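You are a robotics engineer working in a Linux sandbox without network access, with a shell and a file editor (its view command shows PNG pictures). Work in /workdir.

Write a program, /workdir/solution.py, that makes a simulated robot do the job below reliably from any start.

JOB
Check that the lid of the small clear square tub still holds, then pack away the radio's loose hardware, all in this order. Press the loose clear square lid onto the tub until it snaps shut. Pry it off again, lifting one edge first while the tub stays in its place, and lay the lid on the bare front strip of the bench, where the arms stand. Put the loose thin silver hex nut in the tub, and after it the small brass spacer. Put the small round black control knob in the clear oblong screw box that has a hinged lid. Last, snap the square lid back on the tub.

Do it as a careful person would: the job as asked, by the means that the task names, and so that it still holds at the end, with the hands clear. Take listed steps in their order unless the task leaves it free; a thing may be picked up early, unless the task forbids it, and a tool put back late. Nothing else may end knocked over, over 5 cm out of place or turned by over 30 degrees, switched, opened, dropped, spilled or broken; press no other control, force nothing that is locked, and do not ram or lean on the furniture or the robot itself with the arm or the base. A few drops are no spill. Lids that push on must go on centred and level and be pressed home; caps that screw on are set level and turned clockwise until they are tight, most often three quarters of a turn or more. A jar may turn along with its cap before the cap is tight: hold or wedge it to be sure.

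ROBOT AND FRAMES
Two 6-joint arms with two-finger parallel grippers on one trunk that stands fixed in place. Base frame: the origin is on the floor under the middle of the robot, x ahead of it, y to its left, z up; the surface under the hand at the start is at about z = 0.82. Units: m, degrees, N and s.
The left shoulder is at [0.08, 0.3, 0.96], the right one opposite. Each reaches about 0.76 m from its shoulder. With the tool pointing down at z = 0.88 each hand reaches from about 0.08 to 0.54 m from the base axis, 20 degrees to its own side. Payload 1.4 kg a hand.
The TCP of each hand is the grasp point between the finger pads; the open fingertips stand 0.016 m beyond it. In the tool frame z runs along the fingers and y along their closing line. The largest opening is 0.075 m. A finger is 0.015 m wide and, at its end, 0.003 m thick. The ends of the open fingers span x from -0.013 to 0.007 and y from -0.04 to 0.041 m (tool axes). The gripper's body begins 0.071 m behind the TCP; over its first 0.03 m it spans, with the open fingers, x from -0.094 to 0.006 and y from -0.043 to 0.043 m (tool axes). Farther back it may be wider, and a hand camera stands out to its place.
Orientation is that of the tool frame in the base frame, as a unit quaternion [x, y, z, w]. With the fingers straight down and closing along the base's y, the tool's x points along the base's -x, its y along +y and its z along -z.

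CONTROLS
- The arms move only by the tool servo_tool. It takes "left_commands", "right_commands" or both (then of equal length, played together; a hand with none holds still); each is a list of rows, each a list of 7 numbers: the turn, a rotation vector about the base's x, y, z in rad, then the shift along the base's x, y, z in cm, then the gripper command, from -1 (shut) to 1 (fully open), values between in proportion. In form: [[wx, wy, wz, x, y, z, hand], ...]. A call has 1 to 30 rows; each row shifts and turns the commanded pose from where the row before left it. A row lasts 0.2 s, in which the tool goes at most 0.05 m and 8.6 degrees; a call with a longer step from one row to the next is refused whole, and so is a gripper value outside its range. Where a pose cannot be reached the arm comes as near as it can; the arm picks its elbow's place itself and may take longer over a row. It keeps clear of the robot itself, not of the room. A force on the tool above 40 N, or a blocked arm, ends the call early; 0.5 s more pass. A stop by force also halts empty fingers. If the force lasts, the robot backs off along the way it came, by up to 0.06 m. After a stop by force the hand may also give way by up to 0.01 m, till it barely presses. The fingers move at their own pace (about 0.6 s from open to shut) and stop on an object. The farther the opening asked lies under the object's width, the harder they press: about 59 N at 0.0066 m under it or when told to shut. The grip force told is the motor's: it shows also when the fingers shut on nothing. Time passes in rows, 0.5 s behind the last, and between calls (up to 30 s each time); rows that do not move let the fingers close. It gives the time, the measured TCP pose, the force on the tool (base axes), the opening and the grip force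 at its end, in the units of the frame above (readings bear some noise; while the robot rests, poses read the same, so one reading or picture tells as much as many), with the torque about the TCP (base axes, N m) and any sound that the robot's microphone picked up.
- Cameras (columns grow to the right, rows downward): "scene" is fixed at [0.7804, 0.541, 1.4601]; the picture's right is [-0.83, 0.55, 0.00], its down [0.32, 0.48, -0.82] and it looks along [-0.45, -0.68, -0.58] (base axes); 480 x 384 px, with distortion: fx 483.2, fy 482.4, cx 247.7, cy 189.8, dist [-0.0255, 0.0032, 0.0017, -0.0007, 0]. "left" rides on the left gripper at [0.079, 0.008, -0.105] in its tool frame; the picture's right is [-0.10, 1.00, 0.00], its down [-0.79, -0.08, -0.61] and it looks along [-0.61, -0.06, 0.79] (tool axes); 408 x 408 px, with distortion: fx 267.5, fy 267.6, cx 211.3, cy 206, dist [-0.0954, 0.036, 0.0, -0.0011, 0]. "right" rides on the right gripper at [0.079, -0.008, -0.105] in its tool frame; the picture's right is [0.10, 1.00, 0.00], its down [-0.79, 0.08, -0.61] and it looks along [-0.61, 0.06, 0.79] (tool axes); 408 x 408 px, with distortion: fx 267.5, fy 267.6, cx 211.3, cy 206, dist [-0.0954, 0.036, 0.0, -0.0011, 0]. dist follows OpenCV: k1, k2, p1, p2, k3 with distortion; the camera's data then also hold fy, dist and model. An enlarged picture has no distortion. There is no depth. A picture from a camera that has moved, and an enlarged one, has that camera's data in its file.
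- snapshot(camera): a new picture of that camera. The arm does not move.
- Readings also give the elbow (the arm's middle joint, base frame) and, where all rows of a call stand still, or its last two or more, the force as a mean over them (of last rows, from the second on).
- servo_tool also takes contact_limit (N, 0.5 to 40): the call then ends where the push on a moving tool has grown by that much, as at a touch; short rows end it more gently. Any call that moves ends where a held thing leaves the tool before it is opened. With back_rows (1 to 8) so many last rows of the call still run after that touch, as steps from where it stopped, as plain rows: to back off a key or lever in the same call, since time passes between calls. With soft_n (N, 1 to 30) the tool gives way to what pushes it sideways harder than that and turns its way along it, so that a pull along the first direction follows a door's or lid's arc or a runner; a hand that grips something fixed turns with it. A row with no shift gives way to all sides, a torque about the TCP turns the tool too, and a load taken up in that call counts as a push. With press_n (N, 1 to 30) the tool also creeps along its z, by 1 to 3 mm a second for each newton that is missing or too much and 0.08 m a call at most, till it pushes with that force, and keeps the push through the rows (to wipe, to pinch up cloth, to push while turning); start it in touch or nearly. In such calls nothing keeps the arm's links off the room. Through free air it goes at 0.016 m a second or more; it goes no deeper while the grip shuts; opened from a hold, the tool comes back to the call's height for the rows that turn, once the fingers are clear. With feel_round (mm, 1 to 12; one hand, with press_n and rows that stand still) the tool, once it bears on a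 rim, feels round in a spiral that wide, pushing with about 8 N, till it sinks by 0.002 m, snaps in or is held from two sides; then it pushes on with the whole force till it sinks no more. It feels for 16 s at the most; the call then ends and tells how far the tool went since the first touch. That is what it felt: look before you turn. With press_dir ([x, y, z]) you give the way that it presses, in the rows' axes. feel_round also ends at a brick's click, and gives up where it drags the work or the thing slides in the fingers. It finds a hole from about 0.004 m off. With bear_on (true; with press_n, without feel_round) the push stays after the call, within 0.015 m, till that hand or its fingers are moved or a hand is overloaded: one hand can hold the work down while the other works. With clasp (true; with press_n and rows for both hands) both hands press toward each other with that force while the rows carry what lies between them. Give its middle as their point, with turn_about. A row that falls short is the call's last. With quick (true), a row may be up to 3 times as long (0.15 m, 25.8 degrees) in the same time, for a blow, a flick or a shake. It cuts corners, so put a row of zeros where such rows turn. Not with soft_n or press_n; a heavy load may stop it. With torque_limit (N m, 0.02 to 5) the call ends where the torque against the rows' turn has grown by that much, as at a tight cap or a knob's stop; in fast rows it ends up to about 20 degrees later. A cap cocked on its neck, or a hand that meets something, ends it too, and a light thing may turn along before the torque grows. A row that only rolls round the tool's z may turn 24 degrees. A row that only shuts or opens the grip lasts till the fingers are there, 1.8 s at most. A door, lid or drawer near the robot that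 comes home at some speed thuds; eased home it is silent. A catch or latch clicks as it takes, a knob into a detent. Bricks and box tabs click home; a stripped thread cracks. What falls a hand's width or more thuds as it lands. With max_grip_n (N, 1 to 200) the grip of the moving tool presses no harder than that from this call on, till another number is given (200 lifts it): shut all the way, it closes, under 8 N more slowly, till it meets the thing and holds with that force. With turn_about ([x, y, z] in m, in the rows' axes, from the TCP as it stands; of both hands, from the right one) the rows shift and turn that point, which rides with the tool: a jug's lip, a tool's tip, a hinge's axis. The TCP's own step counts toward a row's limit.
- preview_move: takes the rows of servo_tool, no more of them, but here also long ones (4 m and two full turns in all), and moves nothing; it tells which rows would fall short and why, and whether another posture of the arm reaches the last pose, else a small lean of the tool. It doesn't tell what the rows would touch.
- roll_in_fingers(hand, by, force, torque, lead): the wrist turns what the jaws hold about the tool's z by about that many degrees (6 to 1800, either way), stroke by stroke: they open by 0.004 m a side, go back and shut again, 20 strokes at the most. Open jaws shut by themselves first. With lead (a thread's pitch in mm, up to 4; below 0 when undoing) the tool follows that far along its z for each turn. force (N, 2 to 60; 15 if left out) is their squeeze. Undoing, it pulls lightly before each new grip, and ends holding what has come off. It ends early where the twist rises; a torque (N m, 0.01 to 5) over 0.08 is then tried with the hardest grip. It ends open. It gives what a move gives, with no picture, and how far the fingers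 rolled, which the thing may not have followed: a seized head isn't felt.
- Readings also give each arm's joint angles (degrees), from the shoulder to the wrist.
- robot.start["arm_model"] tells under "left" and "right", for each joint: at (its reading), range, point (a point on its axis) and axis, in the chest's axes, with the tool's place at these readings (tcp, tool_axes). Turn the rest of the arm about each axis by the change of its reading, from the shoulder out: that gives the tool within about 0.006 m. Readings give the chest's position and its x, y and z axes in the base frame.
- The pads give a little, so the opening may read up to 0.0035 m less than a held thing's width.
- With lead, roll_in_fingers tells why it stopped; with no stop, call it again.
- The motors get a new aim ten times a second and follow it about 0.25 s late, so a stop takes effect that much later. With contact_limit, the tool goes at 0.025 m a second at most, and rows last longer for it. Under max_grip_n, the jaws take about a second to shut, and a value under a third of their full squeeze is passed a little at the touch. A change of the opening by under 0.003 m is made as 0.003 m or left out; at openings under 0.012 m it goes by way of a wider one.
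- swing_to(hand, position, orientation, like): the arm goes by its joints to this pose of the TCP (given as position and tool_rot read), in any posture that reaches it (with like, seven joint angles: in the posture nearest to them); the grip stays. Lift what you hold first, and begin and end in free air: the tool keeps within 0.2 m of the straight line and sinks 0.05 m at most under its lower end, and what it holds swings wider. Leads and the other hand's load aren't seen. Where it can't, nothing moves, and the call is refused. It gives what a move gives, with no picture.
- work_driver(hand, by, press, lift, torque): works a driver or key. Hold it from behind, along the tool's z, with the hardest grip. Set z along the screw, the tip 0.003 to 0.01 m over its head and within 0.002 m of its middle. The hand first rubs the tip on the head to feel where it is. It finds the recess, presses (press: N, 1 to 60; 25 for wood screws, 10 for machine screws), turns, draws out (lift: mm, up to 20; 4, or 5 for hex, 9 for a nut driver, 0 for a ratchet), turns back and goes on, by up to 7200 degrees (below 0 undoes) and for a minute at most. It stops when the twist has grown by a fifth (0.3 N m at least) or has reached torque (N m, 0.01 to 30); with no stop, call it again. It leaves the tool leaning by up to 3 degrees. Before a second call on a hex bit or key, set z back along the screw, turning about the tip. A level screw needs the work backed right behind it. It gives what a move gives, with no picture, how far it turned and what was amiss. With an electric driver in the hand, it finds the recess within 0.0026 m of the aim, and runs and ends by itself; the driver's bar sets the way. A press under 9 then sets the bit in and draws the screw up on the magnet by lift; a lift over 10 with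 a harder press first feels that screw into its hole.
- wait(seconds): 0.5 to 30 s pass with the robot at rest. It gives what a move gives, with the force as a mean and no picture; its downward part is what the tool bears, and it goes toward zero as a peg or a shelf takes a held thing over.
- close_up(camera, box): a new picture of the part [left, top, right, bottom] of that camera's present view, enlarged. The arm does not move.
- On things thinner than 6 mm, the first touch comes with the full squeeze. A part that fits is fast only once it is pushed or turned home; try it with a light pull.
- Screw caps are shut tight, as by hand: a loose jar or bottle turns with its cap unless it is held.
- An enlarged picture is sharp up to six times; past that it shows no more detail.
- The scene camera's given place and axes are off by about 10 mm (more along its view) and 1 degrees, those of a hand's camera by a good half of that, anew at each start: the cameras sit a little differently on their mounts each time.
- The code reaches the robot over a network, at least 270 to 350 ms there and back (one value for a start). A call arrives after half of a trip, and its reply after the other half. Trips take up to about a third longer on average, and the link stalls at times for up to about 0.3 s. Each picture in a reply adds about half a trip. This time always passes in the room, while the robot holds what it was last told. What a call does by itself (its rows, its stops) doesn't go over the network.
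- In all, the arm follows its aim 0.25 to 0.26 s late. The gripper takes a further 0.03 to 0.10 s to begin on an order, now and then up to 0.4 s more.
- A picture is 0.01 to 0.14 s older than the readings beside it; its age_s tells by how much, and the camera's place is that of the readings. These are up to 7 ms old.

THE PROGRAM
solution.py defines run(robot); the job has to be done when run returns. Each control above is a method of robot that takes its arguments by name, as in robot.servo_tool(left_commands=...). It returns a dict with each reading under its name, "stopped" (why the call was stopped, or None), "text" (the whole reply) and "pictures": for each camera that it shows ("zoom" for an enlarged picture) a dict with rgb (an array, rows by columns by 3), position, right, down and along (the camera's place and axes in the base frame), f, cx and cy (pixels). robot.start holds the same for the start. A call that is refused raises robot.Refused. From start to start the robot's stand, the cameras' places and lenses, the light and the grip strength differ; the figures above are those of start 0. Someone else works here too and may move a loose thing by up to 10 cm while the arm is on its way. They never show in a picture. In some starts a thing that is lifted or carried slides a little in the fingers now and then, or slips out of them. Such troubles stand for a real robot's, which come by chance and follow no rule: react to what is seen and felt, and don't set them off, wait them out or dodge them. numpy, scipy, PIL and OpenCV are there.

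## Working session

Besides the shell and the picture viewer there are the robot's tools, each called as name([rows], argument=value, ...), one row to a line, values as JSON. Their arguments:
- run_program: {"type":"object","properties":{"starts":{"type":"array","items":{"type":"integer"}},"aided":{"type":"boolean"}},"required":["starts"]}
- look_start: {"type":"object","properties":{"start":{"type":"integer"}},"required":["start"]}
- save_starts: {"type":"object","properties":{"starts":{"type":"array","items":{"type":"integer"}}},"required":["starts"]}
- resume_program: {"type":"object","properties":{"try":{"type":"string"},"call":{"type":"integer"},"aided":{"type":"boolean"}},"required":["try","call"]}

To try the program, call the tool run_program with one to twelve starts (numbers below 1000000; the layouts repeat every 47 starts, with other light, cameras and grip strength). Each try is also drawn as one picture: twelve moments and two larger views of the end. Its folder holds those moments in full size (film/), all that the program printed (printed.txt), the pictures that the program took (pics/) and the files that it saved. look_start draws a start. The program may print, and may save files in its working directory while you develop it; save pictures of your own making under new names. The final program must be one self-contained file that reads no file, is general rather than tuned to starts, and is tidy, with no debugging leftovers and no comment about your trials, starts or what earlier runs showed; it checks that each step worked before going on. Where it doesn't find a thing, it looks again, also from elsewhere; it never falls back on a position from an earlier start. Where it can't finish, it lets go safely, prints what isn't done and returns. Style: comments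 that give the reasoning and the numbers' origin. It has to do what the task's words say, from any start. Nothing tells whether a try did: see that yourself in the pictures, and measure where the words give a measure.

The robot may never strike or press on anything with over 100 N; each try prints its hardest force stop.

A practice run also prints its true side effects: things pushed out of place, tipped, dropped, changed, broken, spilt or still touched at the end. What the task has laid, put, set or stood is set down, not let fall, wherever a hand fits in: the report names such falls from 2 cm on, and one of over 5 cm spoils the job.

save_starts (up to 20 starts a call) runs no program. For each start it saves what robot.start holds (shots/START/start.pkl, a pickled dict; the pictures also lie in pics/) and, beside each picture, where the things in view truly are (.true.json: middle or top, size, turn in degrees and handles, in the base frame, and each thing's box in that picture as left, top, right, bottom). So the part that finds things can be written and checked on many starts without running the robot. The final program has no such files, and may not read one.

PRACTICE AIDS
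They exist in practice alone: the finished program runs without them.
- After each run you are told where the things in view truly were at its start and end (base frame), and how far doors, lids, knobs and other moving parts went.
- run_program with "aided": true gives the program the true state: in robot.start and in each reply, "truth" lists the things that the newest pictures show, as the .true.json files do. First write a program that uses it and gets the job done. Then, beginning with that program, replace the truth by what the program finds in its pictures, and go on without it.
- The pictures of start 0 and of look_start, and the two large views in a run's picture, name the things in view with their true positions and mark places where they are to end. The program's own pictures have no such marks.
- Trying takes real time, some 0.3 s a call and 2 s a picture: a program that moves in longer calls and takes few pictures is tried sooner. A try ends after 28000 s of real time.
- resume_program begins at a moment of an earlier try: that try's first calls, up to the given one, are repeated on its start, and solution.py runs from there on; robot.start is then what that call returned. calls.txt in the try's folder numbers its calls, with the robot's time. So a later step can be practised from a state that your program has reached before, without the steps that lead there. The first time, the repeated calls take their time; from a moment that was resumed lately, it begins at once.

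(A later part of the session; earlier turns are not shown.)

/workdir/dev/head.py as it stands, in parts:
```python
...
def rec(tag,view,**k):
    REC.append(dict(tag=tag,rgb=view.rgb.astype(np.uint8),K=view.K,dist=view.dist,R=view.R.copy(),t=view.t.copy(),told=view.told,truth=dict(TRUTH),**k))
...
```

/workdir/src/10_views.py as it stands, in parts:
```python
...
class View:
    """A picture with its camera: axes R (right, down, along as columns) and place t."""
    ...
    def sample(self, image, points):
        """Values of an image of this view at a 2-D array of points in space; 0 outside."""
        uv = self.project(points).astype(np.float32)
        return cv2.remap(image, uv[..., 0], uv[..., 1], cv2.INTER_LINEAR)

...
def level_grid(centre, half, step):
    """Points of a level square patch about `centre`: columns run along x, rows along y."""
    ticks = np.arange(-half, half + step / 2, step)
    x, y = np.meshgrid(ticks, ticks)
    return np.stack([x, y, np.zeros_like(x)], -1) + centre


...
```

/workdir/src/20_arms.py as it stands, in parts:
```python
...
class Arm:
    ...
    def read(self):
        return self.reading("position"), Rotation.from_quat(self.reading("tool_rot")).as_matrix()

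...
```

```bash
cd /workdir && cat src/20_arms.py && cat dev/head.py dev/t1.py
```

```text
# ------------------------------------------------------------------ arms

OPEN = 0.075                 # the largest opening
TIP = 0.016                  # the fingertips stand this far beyond the TCP ...
TIP_HALF = 0.006             # ... and end in an edge that runs this far to either side along the tool's x
# How far each joint rests behind its command for friction, from moving it to and fro.
DEAD_BAND = np.radians([0.2, 0.65, 0.35, 0.25, 0.2, 0.25])


class Link:
    """The connection to the robot, with its newest readings and what it has heard."""

    def __init__(self, robot):
        self.robot, self.readings, self.heard = robot, robot.start, []

    def call(self, name, **arguments):
        reply = getattr(self.robot, name)(**arguments)
        if "left_position" in reply:
            self.readings = reply
        self.heard += [str(value) for key, value in reply.items() if "sound" in key]
        return reply


class Kinematics:
    """One arm's chain as robot.start describes it. Angles are in rad."""

    def __init__(self, model, chest):
        self.used = [i for i, axis in enumerate(model["axis"]) if any(axis)]
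        self.at = np.radians(model["at"])[self.used]
        self.low, self.high = np.radians(model["range"])[self.used].T
        self.axes = np.array(model["axis"])[self.used]
        self.axes /= np.linalg.norm(self.axes, axis=1, keepdims=True)
        self.points = np.array(model["point"])[self.used] + chest
        self.tcp = np.array(model["tcp"]) + chest
        self.tool = Rotation.from_matrix(np.transpose(model["tool_axes"])).as_matrix()
        # The elbow is straight at 14 degrees; beyond, the arm would fold the other way.
        self.low[2] = np.radians(15)

    def forward(self, q):
        """The TCP, the tool's axes, and the Jacobian (rows: shift, then turn)."""
        R, t, axes, points = np.eye(3), np.zeros(3), [], []
        for axis, point, step in zip(self.axes, self.points, turn(self.axes * (q - self.at)[:, None])):
            axes.append(R @ axis)
            points.append(R @ point + t)
            R, t = R @ step, t + R @ (point - step @ point)
        tcp = R @ self.tcp + t
        return tcp, R @ self.tool, np.c_[np.cross(axes, tcp - np.array(points)), axes].T

    def inverse(self, p, R, q=None):
        """Joint angles within the limits that give this pose, or None."""
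        q = self.at if q is None else q
        for _ in range(60):
            here, axes, jacobian = self.forward(q)
            miss = np.r_[p - here, turn_between(axes, R)]
            if np.abs(miss).max() < 2e-5:
                return q
            step = np.linalg.solve(jacobian.T @ jacobian + 1e-6 * np.eye(6), jacobian.T @ miss)
            q = np.clip(q + step / max(1, np.abs(step).max() / 0.3), self.low, self.high)
        return None

    def room(self, p, R):
        """Degrees that the joint nearest to its end has left at this pose; -1 if out of reach."""
        q = self.inverse(p, R)
        return -1 if q is None else np.degrees(np.minimum(q - self.low, self.high - q).min())


def find_fingertip(view, side):
    """Where the outline of an open finger ends, on the plane of the tips. `view` is in tool axes."""
    step = 0.0001
    grid = level_grid(np.array([0.004, side * 0.039, TIP]), 0.018, step)
    patch = view.sample(view.gray, grid)
    dark, light = np.percentile(patch, 4), np.percentile(patch[:, 200:], 60)
    _, labels, stats, _ = cv2.connectedComponentsWithStats((blur(patch, 2) < (dark + light) / 2).astype(np.uint8))
    finger = labels == 1 + np.argmax(stats[1:, cv2.CC_STAT_AREA])
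    end = np.flatnonzero(finger.sum(axis=0) >= 10)[-1]
    return grid[0, 0] + np.array([end, np.nonzero(finger[:, max(end - 20, 0):end + 1])[0].mean(), 0]) * step


class Arm:
    """One arm. All poses that go in and out are true ones over the bench map, not readings."""

    def __init__(self, name, link, bench):
        self.name, self.link, self.bench = name, link, bench
        self.side = 1 if name == "left" else -1
        self.chain = Kinematics(link.readings["arm_model"][name], np.array(link.readings["chest position"]))
        self.opening = OPEN
        self.slack = np.zeros(6)                     # command minus reading of each joint
        self.errors = []                             # (regressors, true minus read pose) at each picture
        self.weights, self.rest = np.zeros(15), np.zeros(6)
        p, R = self.read()
        told_R, told_t = View(link.readings["pictures"][name]).told
        self.camera = R.T @ told_R, R.T @ (told_t - p)   # in tool axes

    # ---- readings

    def reading(self, what):
        return np.array(self.link.readings[f"{self.name}_{what}"], float)

    def read(self):
        return self.reading("position"), Rotation.from_quat(self.reading("tool_rot")).as_matrix()

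    def joints(self):
        return np.radians(self.reading("joint angles"))[self.chain.used]

    def gap(self):
        return float(self.reading("finger_gap"))

    def regressors(self, q):
        """How the true pose departs from the read one for: an offset in each joint, sag in the three
        that bear weight, a shift of the whole arm, and a turn of the hand. Scaled to likely sizes."""
        p, R, jacobian = self.chain.forward(q)
        weight_torque = np.r_[-UP, np.cross(R @ [-0.044, 0, -0.12], -UP)] @ jacobian
        return np.c_[jacobian * 0.03, (jacobian * weight_torque)[:, 1:4] * 0.05,
                     np.eye(6, 3) * 0.01, np.r_[np.zeros((3, 3)), R] * 0.01]

    def error(self, q):
        return self.regressors(q) @ self.weights + self.rest

    def pose(self):
        p, R = self.read()
        error = self.error(self.joints())
        return p + error[:3], turn(error[3:]) @ R

    def to_reading(self, p, R):
        """The read pose, and joint angles, at which the tool truly has the pose p, R."""
        q = self.joints()
        for _ in range(3):
            error = self.error(q)
            aim = p - error[:3], turn(-error[3:]) @ R
            q = self.chain.inverse(*aim, q)
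            if q is None:
                raise Failed(f"the {self.name} arm cannot reach {np.round(p, 3)}")
        return aim, q

    # ---- pictures

    def snapshot(self):
        """A picture, posed by the readings as corrected so far."""
        p, R = self.pose()
        picture = self.link.call("snapshot", camera=self.name)["pictures"][self.name]
        return View(picture, (R @ self.camera[0], p + R @ self.camera[1]))

    def look(self):
        """A picture, posed by the bench map where that can be done; the arm learns from it."""
        view = self.snapshot()
        view.located = self.bench.locate(view)
        if view.located:
            self.learn(view, self.joints(), *self.read())
        return view

    def zoom(self, view, centre, radius):
        """An enlarged picture around a point, from where `view` was just taken."""
        return zoom(self.link, self.name, view, centre, radius)

    def learn(self, view, q, read_p, read_R):
        """Refit the error model, and make it exact at the pose of this newest picture."""
        R = view.R @ self.camera[0].T
        error = np.r_[view.t - R @ self.camera[1] - read_p, turn_between(read_R, R)]
        self.errors.append((self.regressors(q), error))
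        A, b = (np.concatenate([entry[k] / (POSE_NOISE[:, None] if k == 0 else POSE_NOISE)
                                for entry in self.errors]) for k in (0, 1))
        self.weights = np.linalg.solve(A.T @ A + np.eye(A.shape[1]), A.T @ b)
        self.rest = error - self.regressors(q) @ self.weights

    def calibrate_camera(self):
        """Find where the camera truly sits on the hand, from the open fingertips in its picture."""
        view = self.snapshot()
        view.R, view.t = R, t = self.camera
        close = self.zoom(view, np.array([0.004, 0, TIP]), 0.062)
        seen = (np.array([find_fingertip(close, side) for side in (-1, 1)]) - t) @ R
        # The outline ends at this corner of a finger: the mean over many mounts of the camera.
        corners = np.array([[0.0066, side * (self.gap() / 2 + 0.0018), 0.014] for side in (-1, 1)])

        def misfit(x):
            local = (corners - t - x[3:]) @ turn(x[:3]) @ R
            return np.r_[(local[:, :2] / local[:, 2:] - seen[:, :2] / seen[:, 2:]).ravel() / 0.001,
                         x / np.repeat([0.006, 0.005], 3)]

        x = least_squares(misfit, np.zeros(6), x_scale=0.01).x
        self.camera = turn(x[:3]) @ R, t + x[3:]

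    # ---- moves

    def play(self, steps, **options):
        """Send steps (shift in m, then turn in rad) as rows. Returns why they were stopped, or None."""
        grip = float(np.clip(2 * self.opening / OPEN - 1, -1, 1))
        rows = [[*map(float, step[3:]), *map(float, step[:3] * 100), grip] for step in steps]
        for first in range(0, len(rows), 30):
            reply = self.link.call("servo_tool", **{f"{self.name}_commands": rows[first:first + 30]}, **options)
            if reply["stopped"]:
                return reply["stopped"]
        return None

    def shift(self, shift, spin=(0, 0, 0), pace=0.01, **options):
        """Move the command by a set amount, whatever the arm does: for moves in contact."""
        step = np.r_[shift, spin].astype(float)
        count = int(max(np.linalg.norm(shift) / pace, np.linalg.norm(spin) / (4 * pace), 0.1) + 0.999)
        return self.tracked([step / count] * count, **options)

    def tracked(self, steps, **options):
        """Play steps and keep account of how far the command then leads each joint."""
        p, R = self.read()
        before = self.chain.forward(self.joints())[2] @ self.slack
        p, R = p + before[:3], turn(before[3:]) @ R
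        for step in steps:
            p, R = p + step[:3], turn(step[3:]) @ R
        stopped = self.play(steps, **options)
        here, axes = self.read()
        self.slack = np.zeros(6) if stopped else self.in_joints(np.r_[p - here, turn_between(axes, R)])
        return stopped

    def in_joints(self, step, q=None):
        jacobian = self.chain.forward(self.joints() if q is None else q)[2]
        return np.linalg.solve(jacobian.T @ jacobian + 1e-5 * np.eye(6), jacobian.T @ step)

    def move(self, p, R=None, pace=0.02, by_joints=False, **options):
        """Go to a pose in free air, on a straight line or, for long ways, evenly in all joints.

        Friction holds each joint back by its dead band, so the command leads it by as much."""
        (aim_p, aim_R), goal = self.to_reading(p, self.pose()[1] if R is None else R)
        (here, axes), start = self.read(), self.joints()
        way = np.r_[aim_p - here, turn_between(axes, aim_R)]
        count = int(max(np.linalg.norm(way[:3]) / pace, np.linalg.norm(way[3:]) / (4 * pace), 1) + 0.999)
        if by_joints:
            poses = [self.chain.forward(q)[:2] for q in np.linspace(start, goal, count + 1)]
            steps = np.array([np.r_[b[0] - a[0], turn_between(a[1], b[1])] for a, b in zip(poses, poses[1:])])
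            steps[:, :3] += (way[:3] - steps[:, :3].sum(axis=0)) / count
            ahead = goal - start
        else:
            steps = np.tile(way / count, (count, 1))
            ahead = self.in_joints(way, goal)
        early = min(count, 2)
        steps[:early] += self.chain.forward(start)[2] @ self.take_up(ahead, 1.0) / early
        stopped = self.tracked(steps, **options)
        self.slack = np.clip(self.slack, -2 * DEAD_BAND, 2 * DEAD_BAND)
        return stopped

    def take_up(self, ahead, share):
        """What each joint's command must gain before that joint starts to move towards `ahead`."""
        sign = np.sign(ahead) * (np.abs(ahead) > np.radians(0.05))
        return sign * np.maximum(share * DEAD_BAND - sign * self.slack, 0)

    def miss(self, p, R):
        here, axes = self.pose()
        return np.r_[p - here, turn_between(axes, R)]

    def settle(self, p, R, flat=0.0005, high=0.0015, degrees=0.5, tries=12):
        """Creep up on a nearby pose until within the tolerances; tells whether it got there.

        The joints stick and slip by a few tenths of a degree, at random, so this takes small steps
        that leave alone what is good enough already, and stops at the first good reading."""
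        tolerance = np.r_[flat, flat, high, np.full(3, np.radians(degrees))]
        for _ in range(tries):
            miss = self.miss(p, R) / tolerance
            if np.abs(miss).max() < 1:
                return True
            jacobian = self.chain.forward(self.joints())[2]
            scaled = jacobian / tolerance[:, None]
            # Joints with much friction are spared, and steps fall 30 % short: a slip overshoots.
            ahead = 0.7 * np.linalg.solve(scaled.T @ scaled + np.diag((DEAD_BAND / 4.4e-5) ** 2), scaled.T @ miss)
            self.tracked([jacobian @ (ahead + self.take_up(ahead, 0.7))])
        return np.abs(self.miss(p, R) / tolerance).max() < 1

    def grip(self, opening, **options):
        self.opening = opening
        self.play([np.zeros(6)] * 2, **options)


POSE_NOISE = np.repeat([0.0005, 0.003], 3)       # what play in the joints leaves unexplained: m, rad


def zoom(link, camera, view, centre, radius):
    """An enlarged picture of the ball about `centre`, posed as `view`, the camera's present one."""
    height, width = view.gray.shape
    u, v = view.project(centre)
    half = np.clip(view.K[0, 0] * radius / ((centre - view.t) @ view.R[:, 2]), height / 12, height / 2 - 1)
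    wide = half * width / height
    u, v = np.clip(u, wide, width - 1 - wide), np.clip(v, half, height - 1 - half)
    box = [int(u - wide), int(v - half), int(u + wide), int(v + half)]
    return View(link.call("close_up", camera=camera, box=box)["pictures"]["zoom"], (view.R, view.t))


import pickle, time
np.set_printoptions(precision=2, suppress=True, linewidth=170)
REC=[]
def rec(tag,view,**k):
    REC.append(dict(tag=tag,rgb=view.rgb.astype(np.uint8),K=view.K,dist=view.dist,R=view.R.copy(),t=view.t.copy(),told=view.told,truth=dict(TRUTH),**k))
def dump(**k): pickle.dump(dict(rec=REC,**k),open('rec.pkl','wb'))
def show(a,p,R,tag=''):
    q,Q=a.pose(); print(f"{a.link.readings['time_s']:.1f} {tag} {a.name} miss mm",(q-p)*1e3,'deg',np.degrees(turn_between(R,Q)),'F',a.reading('wrist_force'),'gap',a.gap())
TRUTH={}
class TLink(Link):
    def call(s,name,**k):
        r=Link.call(s,name,**k)
        for t in r.get('truth') or []: TRUTH[t['name']]=t
        return r
def run(robot):
    link=TLink(robot); bench=BenchMap(); arms=[Arm(n,link,bench) for n in ('left','right')]
    T={t['name']:t for t in robot.start['truth']}
    tub=np.array(T['clear nut tub']['centre']); off=tub-[.42,-.04,.832]
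    views=[];info=[]
    for a in arms:
        for i,(x,y,z,lean) in enumerate([(.36,.26,.95,0),(.34,.12,.95,0),(.42,.11,.95,12),(.50,.12,.95,25),(.48,.26,.95,15)]):
            p=np.array([x,y*a.side,z]);R=tool_axes(0,lean); a.move(p,R,pace=0.03,by_joints=True); show(a,p,R)
            if i==0: a.calibrate_camera(); print('cam',a.camera[1]*1e3)
            v=a.snapshot(); views.append(v); info.append((a,a.joints(),*a.read()))
    t0=time.time(); bench.build(views); print('build',time.time()-t0,len(bench.frames))
    for v,(a,q,p,R) in zip(views,info): a.learn(v,q,p,R); rec('survey',v,arm=a.name,q=q,read=(p,R),camera=a.camera)
    L,Rr=arms
    def visit(a,tag,X,yaw,lean,rad,h=0.045):
        R=tool_axes(yaw,lean); p=np.array(X)+[0,0,h]; p[:2]+=about('z',yaw)[:2,0]*0.012
        a.move(p+[0,0,0.03],R,pace=0.03,by_joints=True); show(a,p+[0,0,0.03],R,tag+' arrive')
        v=a.look(); show(a,p+[0,0,0.03],R,f'  looked {v.located}'); rec(tag+'_far',v,arm=a.name,q=a.joints(),read=a.read(),camera=a.camera)
        a.move(p,R); show(a,p,R,'  moved'); v=a.look(); show(a,p,R,f'  looked {v.located}')
        rec(tag,v,arm=a.name,q=a.joints(),read=a.read(),camera=a.camera); rec(tag+'_zoom',a.zoom(v,np.array(X),rad))
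        a.move(p+[0,0,0.03],R)
    visit(Rr,'nut',off+[.445,-.22,.821],0,10,0.025)
    visit(Rr,'tub',off+[.42,-.04,.844],0,20,0.05)
    Rr.move(np.array([.36,-.3,.95]),tool_axes(),pace=0.03,by_joints=True)
    visit(L,'knob',off+[.54,.14,.834],-20,28,0.025)
    visit(L,'spacer',off+[.465,.08,.823],-90,10,0.025)
    visit(L,'lid',off+[.35,.08,.824],0,15,0.05)
    visit(L,'tub',off+[.42,-.04,.844],-90,25,0.05)
    L.move(np.array([.36,.3,.95]),tool_axes(),pace=0.03,by_joints=True)
    sc=View(link.call('snapshot',camera='scene')['pictures']['scene']); rec('scene',sc)
    for tag,X,r in (('bench',off+[.43,0,.82],.1),('box',off+[.72,-.014,.835],.07),('radio',off+[.64,-.03,.84],.13)):
        rec('scene_'+tag,zoom(link,'scene',sc,X,r))
    dump(off=off,model=robot.start['arm_model'])
```

```bash
cd /workdir && cat > dev/mont.py <<'E'
import pickle,sys,cv2,numpy as np
def mont(ims,cols,size=408,labels=None):
    out=[]
    for i,im in enumerate(ims):
        im=np.clip(im,0,255).astype(np.uint8)
        if im.ndim==2: im=np.dstack([im]*3)
        h,w=im.shape[:2]; s=size/max(h,w); im=cv2.resize(im,(int(w*s),int(h*s)),interpolation=cv2.INTER_AREA if s<1 else cv2.INTER_CUBIC)
        c=np.zeros((size,size,3),np.uint8); c[:im.shape[0],:im.shape[1]]=im
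        if labels: cv2.putText(c,str(labels[i]),(4,14),0,0.45,(255,255,0),1)
        out.append(c)
    while len(out)%cols: out.append(np.zeros_like(out[0]))
    return np.vstack([np.hstack(out[i:i+cols]) for i in range(0,len(out),cols)])
def save(name,im): cv2.imwrite(name,im[...,::-1])
E
python3 - <<'E'
import sys; sys.path.insert(0,'dev')
from mont import *
ims=[];L=[]
for s in (0,12,16,24):
    d=pickle.load(open(f'runs/011_start{s}/rec.pkl','rb'))
    for r in d['rec']:
        if r['tag'] in('tub_zoom','lid_zoom'): ims.append(r['rgb']);L.append(f"{s} {r['tag']}")
save('m0.png',mont(ims,4,408,L))
E
```

```text
(no output)
```

View /workdir/m0.png

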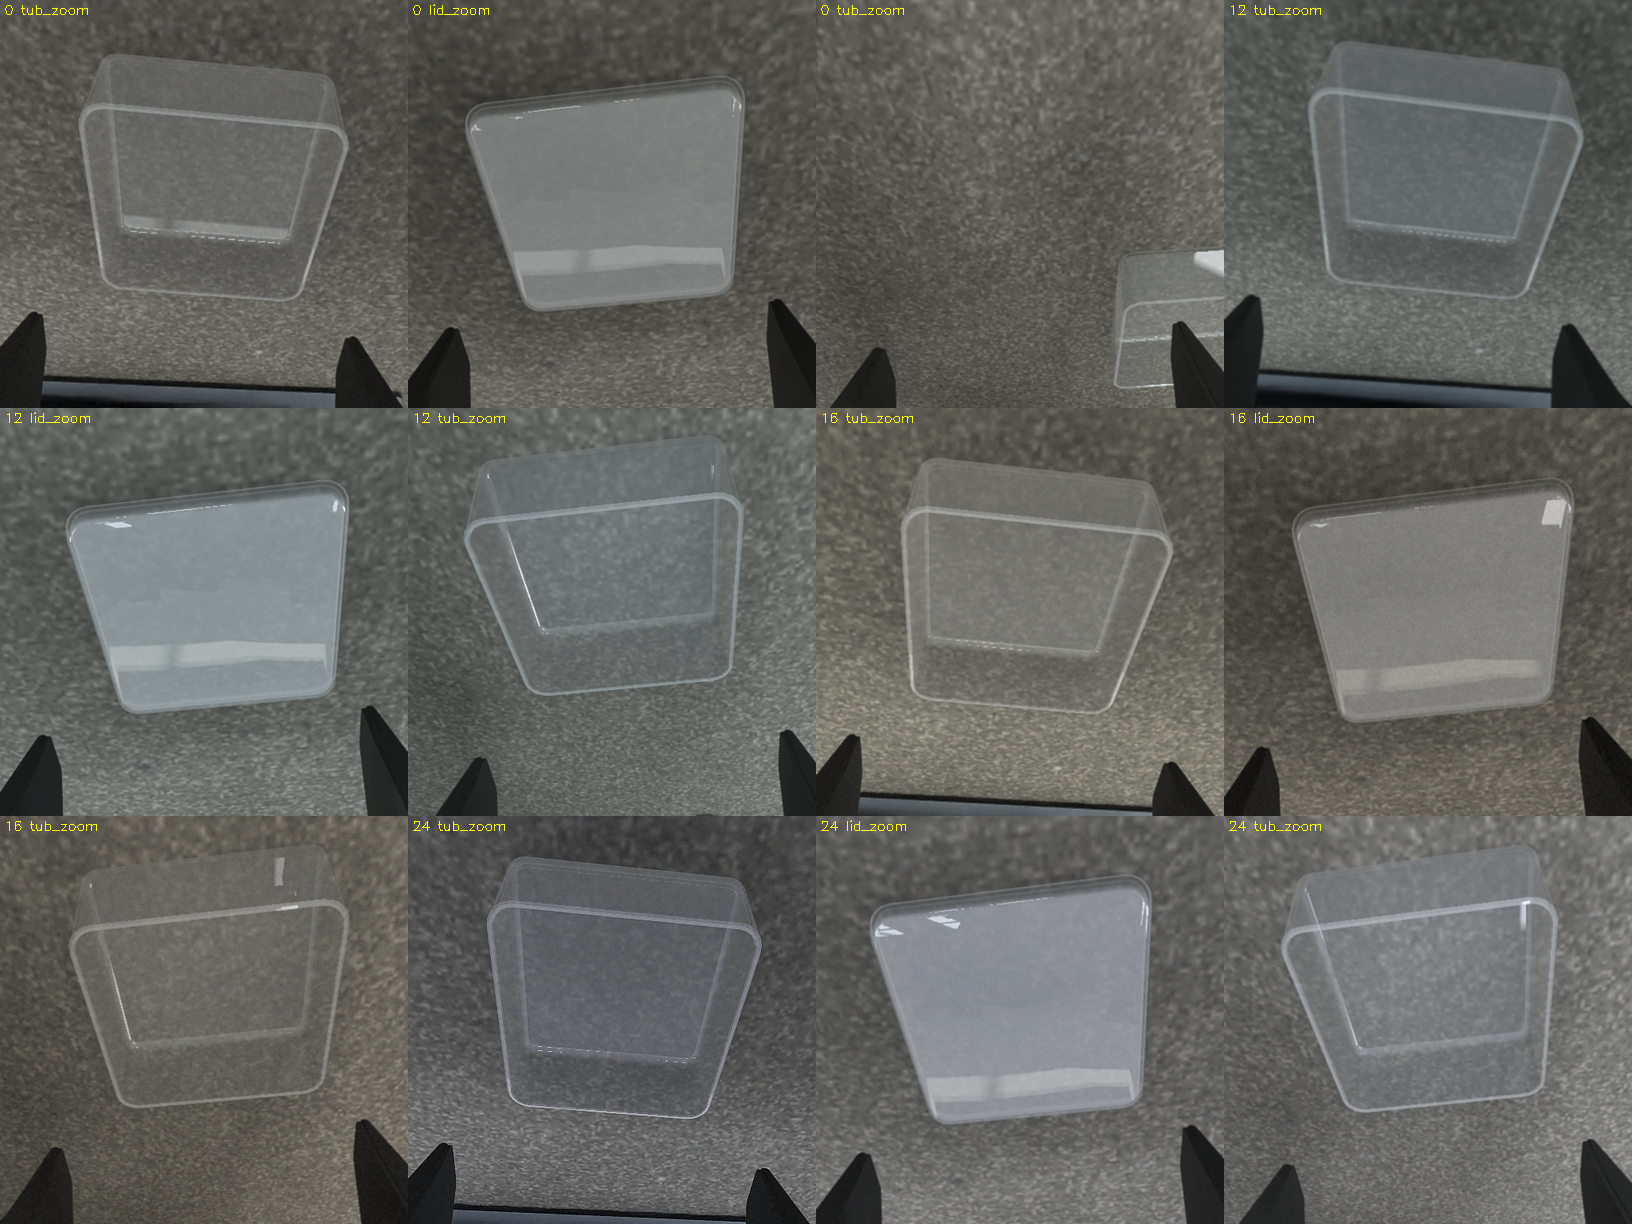

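View /workdir/start0/pics/000_scene.png

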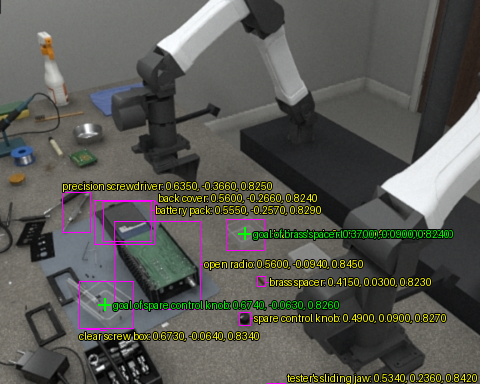

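```bash
cd /workdir && python3 - <<'E'
import sys; sys.path.insert(0,'dev')
from mont import *
ims=[];L=[];im2=[];L2=[]
for s in (0,12,16,24):
    d=pickle.load(open(f'runs/011_start{s}/rec.pkl','rb'))
    for r in d['rec']:
        if r['tag'] in('nut_zoom','spacer_zoom','knob_zoom','knob_far','nut_far'): ims.append(r['rgb']);L.append(f"{s} {r['tag']}")
        if r['tag'].startswith('scene'): im2.append(r['rgb']);L2.append(f"{s} {r['tag']}")
save('m0.png',mont(ims,5,330,L)); save('m1.png',mont(im2,4,440,L2))
E
```

```text
(no output)
```

View /workdir/m0.png

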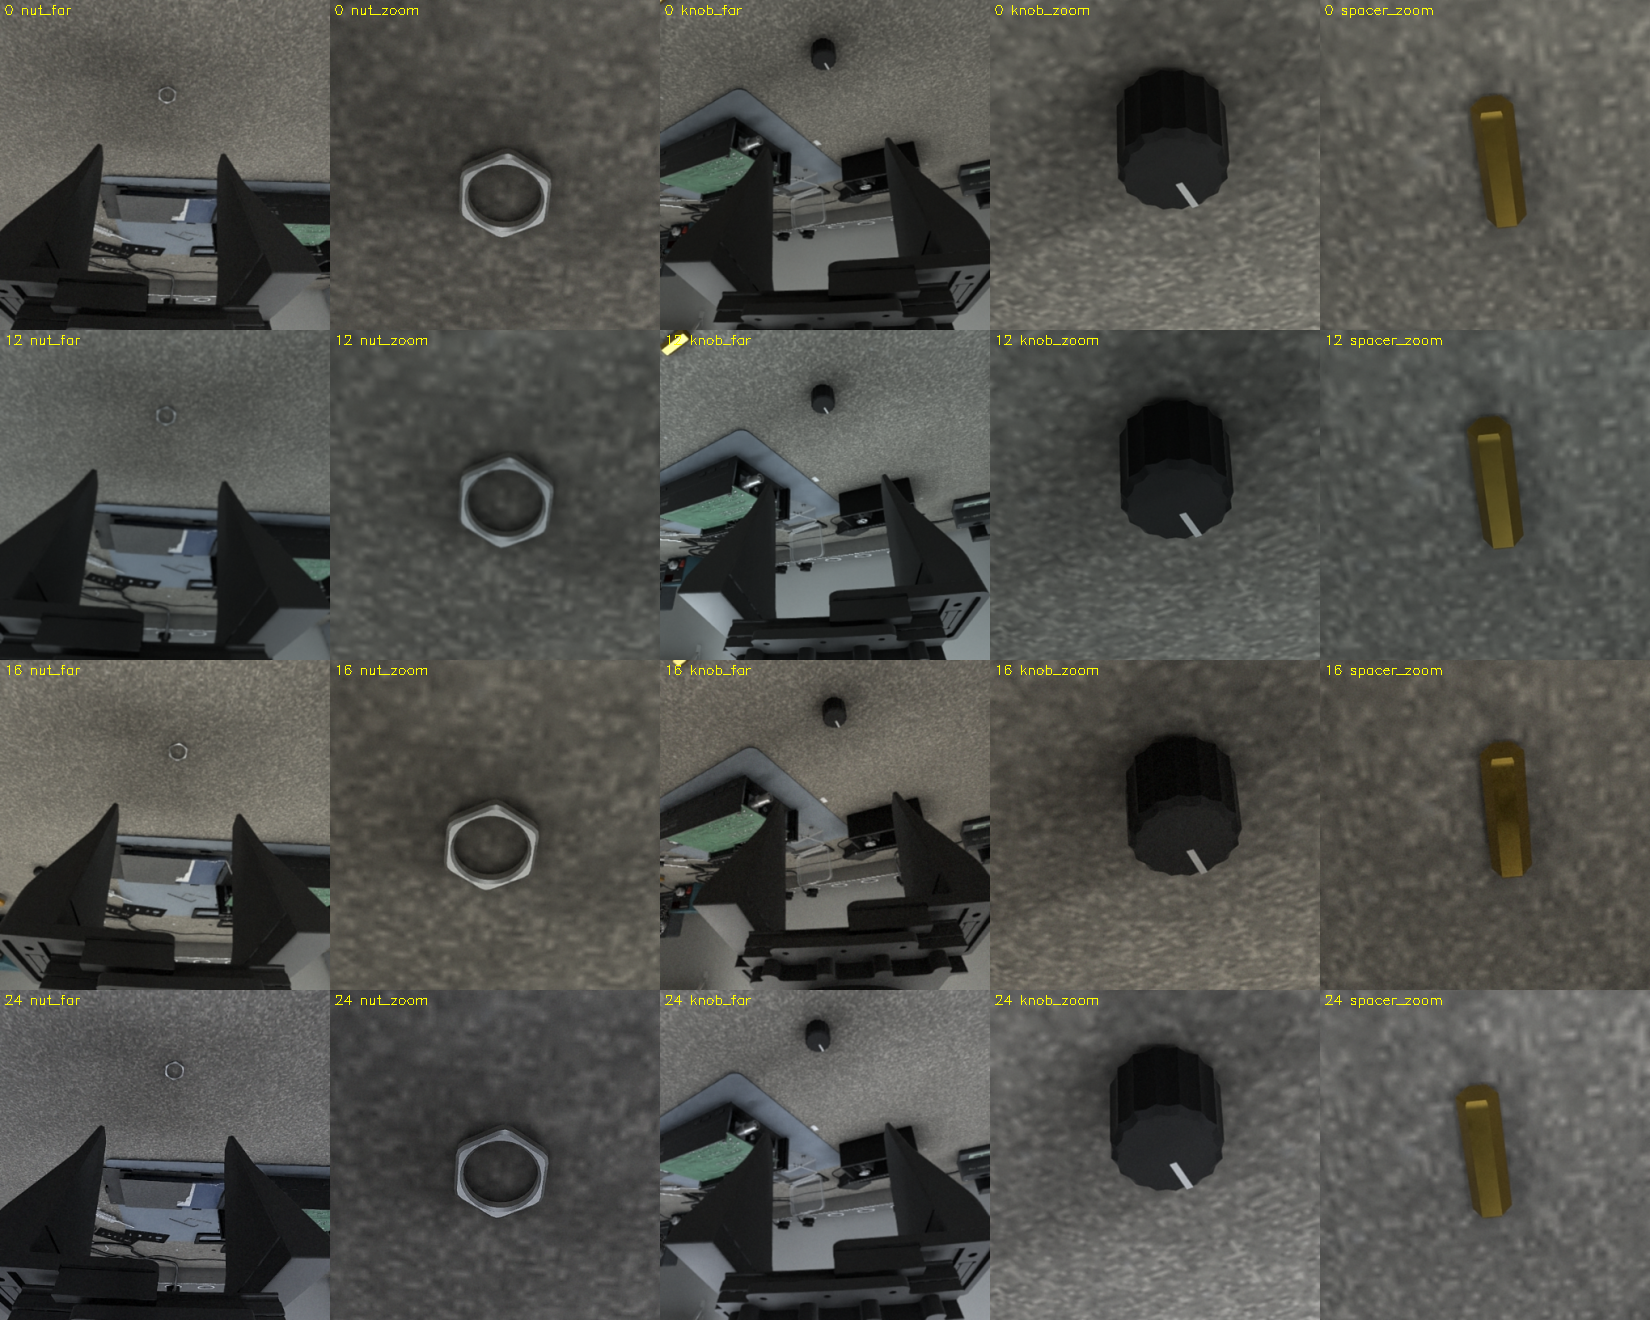

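View /workdir/m1.png

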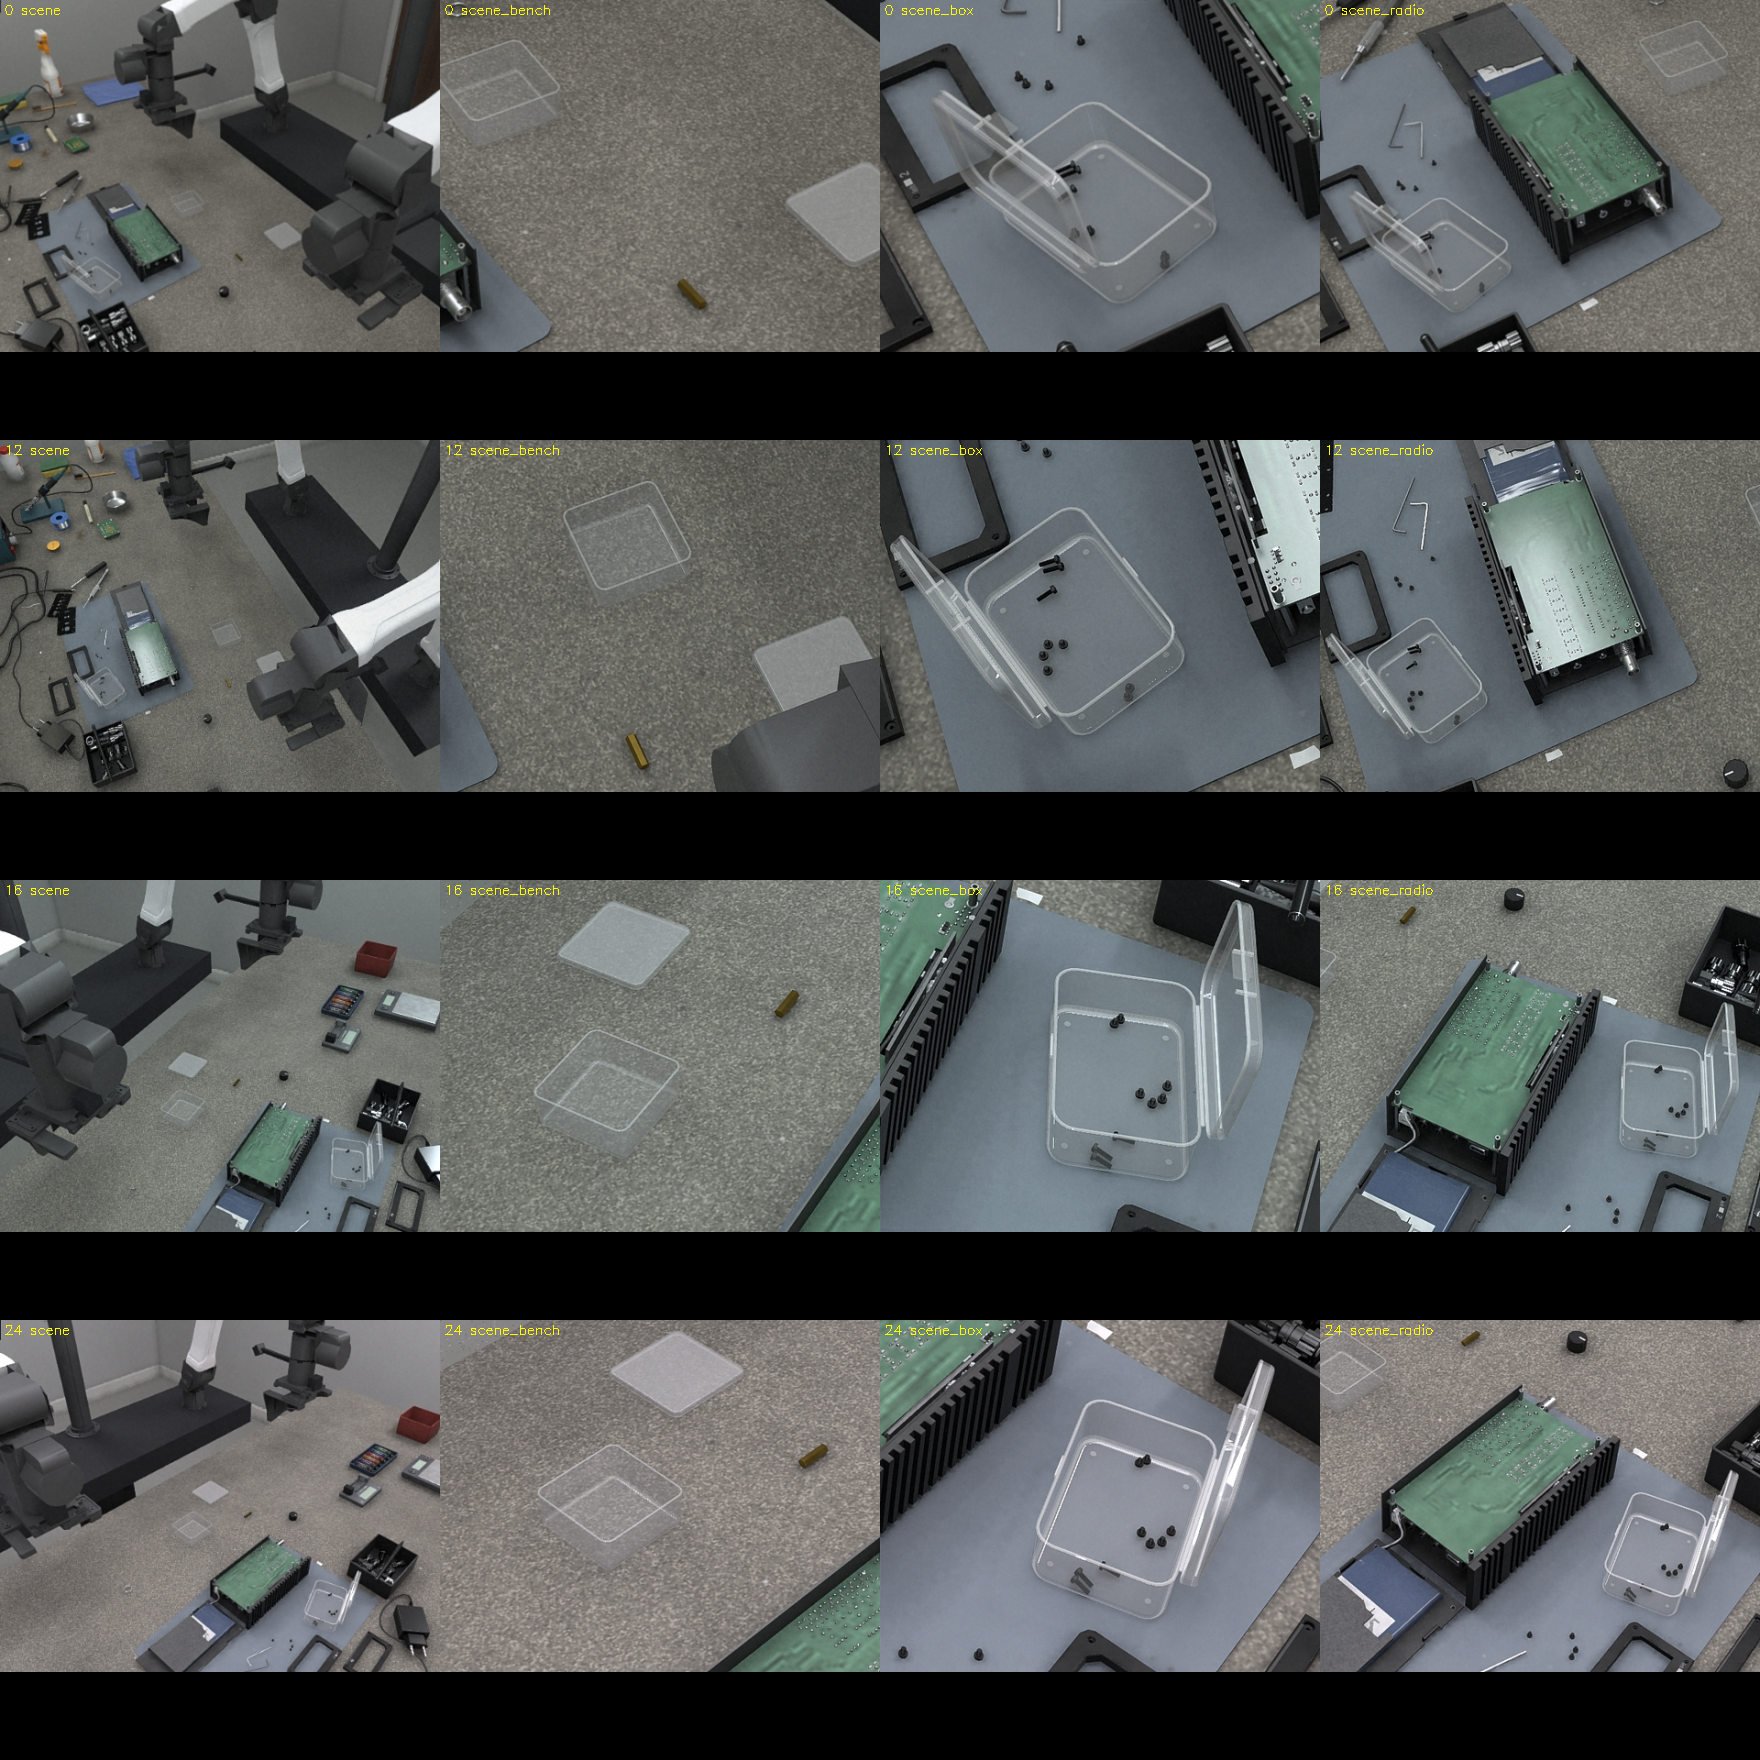

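```bash
cd /workdir && cat > dev/load.py <<'E'
import sys,pickle,glob
sys.path.insert(0,'/workdir/dev')
from mont import *
for f in sorted(glob.glob('/workdir/src/[1-3]*.py')): exec(compile(open(f).read(),f,'exec'))
np.set_printoptions(precision=2, suppress=True, linewidth=170)
def V(r):
    v=View.__new__(View); v.rgb=r['rgb'].astype(np.float32); v.gray=v.rgb.mean(2); v.K=r['K']; v.dist=r['dist']; v.R=r['R'].copy(); v.t=r['t'].copy(); v.told=r['told']; return v
def recs(run): return pickle.load(open(f'/workdir/runs/{run}/rec.pkl','rb'))
E
python3 - <<'E'
exec(open('/workdir/dev/load.py').read())
d=recs('011_start24')
for k,t in d['rec'][-1]['truth'].items(): print({a:b for a,b in t.items() if a!='box'})
ims=[]
T=d['rec'][-1]['truth']
for r in d['rec']:
    if r['tag']=='tub_zoom':
        v=V(r); ims.append(v.sample(v.gray,level_grid(np.array([.42,-.04,.844]),.04,.0001)))
    if r['tag']=='lid_zoom':
        v=V(r)
        for z in (.82,.8245): ims.append(v.sample(v.gray,level_grid(np.array([.35,.08,z]),.04,.0001)))
save('m0.png',mont([(i-50)*2 for i in ims],2,801))
E
```

```text
{'name': 'clear nut tub', 'centre': [0.42, -0.04, 0.832], 'size': [0.06, 0.06, 0.024], 'yaw': -90.0, 'tilt': 0, 'foot_top_z': [0.82, 0.844]}
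{'name': 'thin hex nut', 'centre': [0.445, -0.22, 0.821], 'size': [0.016, 0.014, 0.002], 'yaw': -90.0, 'tilt': 0, 'foot_top_z': [0.82, 0.822]}
{'name': 'brass spacer', 'centre': [0.465, 0.08, 0.823], 'size': [0.02, 0.006, 0.006], 'yaw': -90.0, 'tilt': 0, 'foot_top_z': [0.82, 0.826]}
{'name': 'spare control knob', 'centre': [0.54, 0.14, 0.827], 'size': [0.017, 0.017, 0.014], 'yaw': -90.0, 'tilt': 0, 'foot_top_z': [0.82, 0.834]}
{'name': 'clear screw box', 'centre': [0.723, -0.014, 0.834], 'size': [0.081, 0.057, 0.025], 'yaw': -72.0, 'tilt': 0, 'foot_top_z': [0.821, 0.846]}
{'name': 'clear tub lid', 'centre': [0.35, 0.08, 0.822], 'size': [0.063, 0.063, 0.005], 'yaw': -90.0, 'tilt': 0, 'foot_top_z': [0.82, 0.824]}
{'name': 'battery pack', 'centre': [0.605, -0.207, 0.829], 'size': [0.128, 0.066, 0.011], 'yaw': -89.0, 'tilt': 0, 'foot_top_z': [0.824, 0.835]}
{'name': 'back cover', 'centre': [0.61, -0.216, 0.824], 'size': [0.158, 0.085, 0.006], 'yaw': -89.0, 'tilt': 0, 'foot_top_z': [0.821, 0.827]}
{'name': "tester's sliding jaw", 'centre': [0.584, 0.286, 0.842], 'handles': [[0.584, 0.28, 0.844]], 'moves': 'slides', 'axis': [0.0, 1.0, 0.0], 'now': -0.0, 'shut_open': [0.0, 0.006]}
{'name': 'white battery wire', 'centre': [0.582, -0.134, 0.842], 'corners': [[0.588, -0.134, 0.84], [0.587, -0.132, 0.844], [0.576, -0.126, 0.853], [0.577, -0.144, 0.828]], 'top_z': 0.854}
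{'name': 'black battery wire', 'centre': [0.584, -0.134, 0.843], 'corners': [[0.588, -0.137, 0.838], [0.59, -0.132, 0.846], [0.578, -0.126, 0.853], [0.58, -0.144, 0.828]], 'top_z': 0.855}
{'name': 'black AA cell', 'centre': [0.555, 0.41, 0.829], 'size': [0.05, 0.014, 0.014], 'yaw': 2.0, 'tilt': 0, 'foot_top_z': [0.822, 0.836]}
{'name': 'cell tester', 'centre': [0.599, 0.32, 0.833], 'size': [0.09, 0.062, 0.027], 'yaw': -90.0, 'tilt': 0, 'foot_top_z': [0.82, 0.847]}
{'name': 'purple AA cell', 'centre': [0.555, 0.43, 0.829], 'size': [0.05, 0.014, 0.014], 'yaw': 0.0, 'tilt': 0, 'foot_top_z': [0.822, 0.836]}
{'name': 'precision screwdriver', 'centre': [0.685, -0.316, 0.825], 'size': [0.14, 0.011, 0.011], 'yaw': -131.0, 'tilt': 0, 'foot_top_z': [0.82, 0.831]}
{'name': 'small hex driver', 'centre': [0.693, -0.372, 0.826], 'size': [0.117, 0.015, 0.013], 'yaw': -154.0, 'tilt': 0, 'foot_top_z': [0.82, 0.833]}
{'name': 'open radio', 'centre': [0.61, -0.044, 0.845], 'size': [0.182, 0.095, 0.047], 'yaw': -90.0, 'tilt': 0, 'foot_top_z': [0.821, 0.868]}
{'name': 'silver hex key', 'centre': [0.703, -0.157, 0.822], 'size': [0.045, 0.015, 0.002], 'yaw': 71.0, 'tilt': 0, 'foot_top_z': [0.821, 0.823]}
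{'name': 'silicone work mat', 'centre': [0.668, -0.108, 0.822], 'size': [0.35, 0.246, 0.003], 'yaw': -87.0, 'tilt': 0, 'foot_top_z': [0.82, 0.823]}
{'name': 'knurled coax adapter', 'centre': [0.725, 0.092, 0.843], 'size': [0.027, 0.013, 0.013], 'yaw': -1.0, 'tilt': 0, 'foot_top_z': [0.837, 0.85]}
{'name': 'hexagon coax adapter', 'centre': [0.734, 0.133, 0.828], 'size': [0.027, 0.013, 0.013], 'yaw': -91.0, 'tilt': 0, 'foot_top_z': [0.822, 0.835]}
{'name': 'white tape scrap', 'centre': [0.655, 0.072, 0.82], 'size': [0.006, 0.012, 0.0], 'yaw': -90.0, 'tilt': 0, 'foot_top_z': [0.82, 0.82]}
{'name': 'orange AA cell', 'centre': [0.555, 0.45, 0.829], 'size': [0.05, 0.014, 0.014], 'yaw': -2.0, 'tilt': 0, 'foot_top_z': [0.822, 0.836]}
{'name': 'blue cell tray', 'centre': [0.555, 0.46, 0.827], 'size': [0.13, 0.07, 0.014], 'yaw': -90.0, 'tilt': 0, 'foot_top_z': [0.82, 0.834]}
{'name': 'red AA cell', 'centre': [0.555, 0.47, 0.829], 'size': [0.05, 0.014, 0.014], 'yaw': 2.0, 'tilt': 0, 'foot_top_z': [0.822, 0.836]}
{'name': 'blue AA cell', 'centre': [0.555, 0.49, 0.829], 'size': [0.05, 0.014, 0.014], 'yaw': 0.0, 'tilt': 0, 'foot_top_z': [0.822, 0.836]}
{'name': 'battery plug', 'centre': [0.577, -0.126, 0.849], 'size': [0.004, 0.008, 0.008], 'yaw': -90.0, 'tilt': 0, 'foot_top_z': [0.845, 0.853]}
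{'name': 'green AA cell', 'centre': [0.555, 0.51, 0.829], 'size': [0.05, 0.014, 0.014], 'yaw': -2.0, 'tilt': 0, 'foot_top_z': [0.822, 0.836]}
{'name': "scale's tare key", 'centre': [0.654, 0.461, 0.84], 'handles': [[0.654, 0.461, 0.842]], 'moves': 'slides', 'axis': [0.0, 0.0, -1.0], 'now': -0.0, 'shut_open': [0.0, 0.002]}
{'name': 'bayonet coax adapter', 'centre': [0.735, 0.165, 0.828], 'size': [0.029, 0.013, 0.013], 'yaw': -71.0, 'tilt': 0, 'foot_top_z': [0.822, 0.835]}
{'name': 'black connector bin', 'centre': [0.75, 0.133, 0.839], 'size': [0.104, 0.084, 0.039], 'yaw': -91.0, 'tilt': 0, 'foot_top_z': [0.82, 0.859]}
{'name': 'black fineliner', 'centre': [0.76, 0.132, 0.862], 'size': [0.122, 0.007, 0.006], 'yaw': 95.0, 'tilt': 0, 'foot_top_z': [0.859, 0.865]}
{'name': 'dark hex key', 'centre': [0.704, -0.18, 0.822], 'size': [0.053, 0.012, 0.002], 'yaw': -122.0, 'tilt': 0, 'foot_top_z': [0.821, 0.823]}
{'name': 'clear screw box lid', 'centre': [0.759, -0.002, 0.876], 'handles': [[0.758, -0.002, 0.906]], 'moves': 'turns', 'axis': [-0.32, 0.95, 0.0], 'pivot': [0.751, -0.004, 0.846], 'now': 95.0, 'shut_open': [0.0, 175.0]}
```

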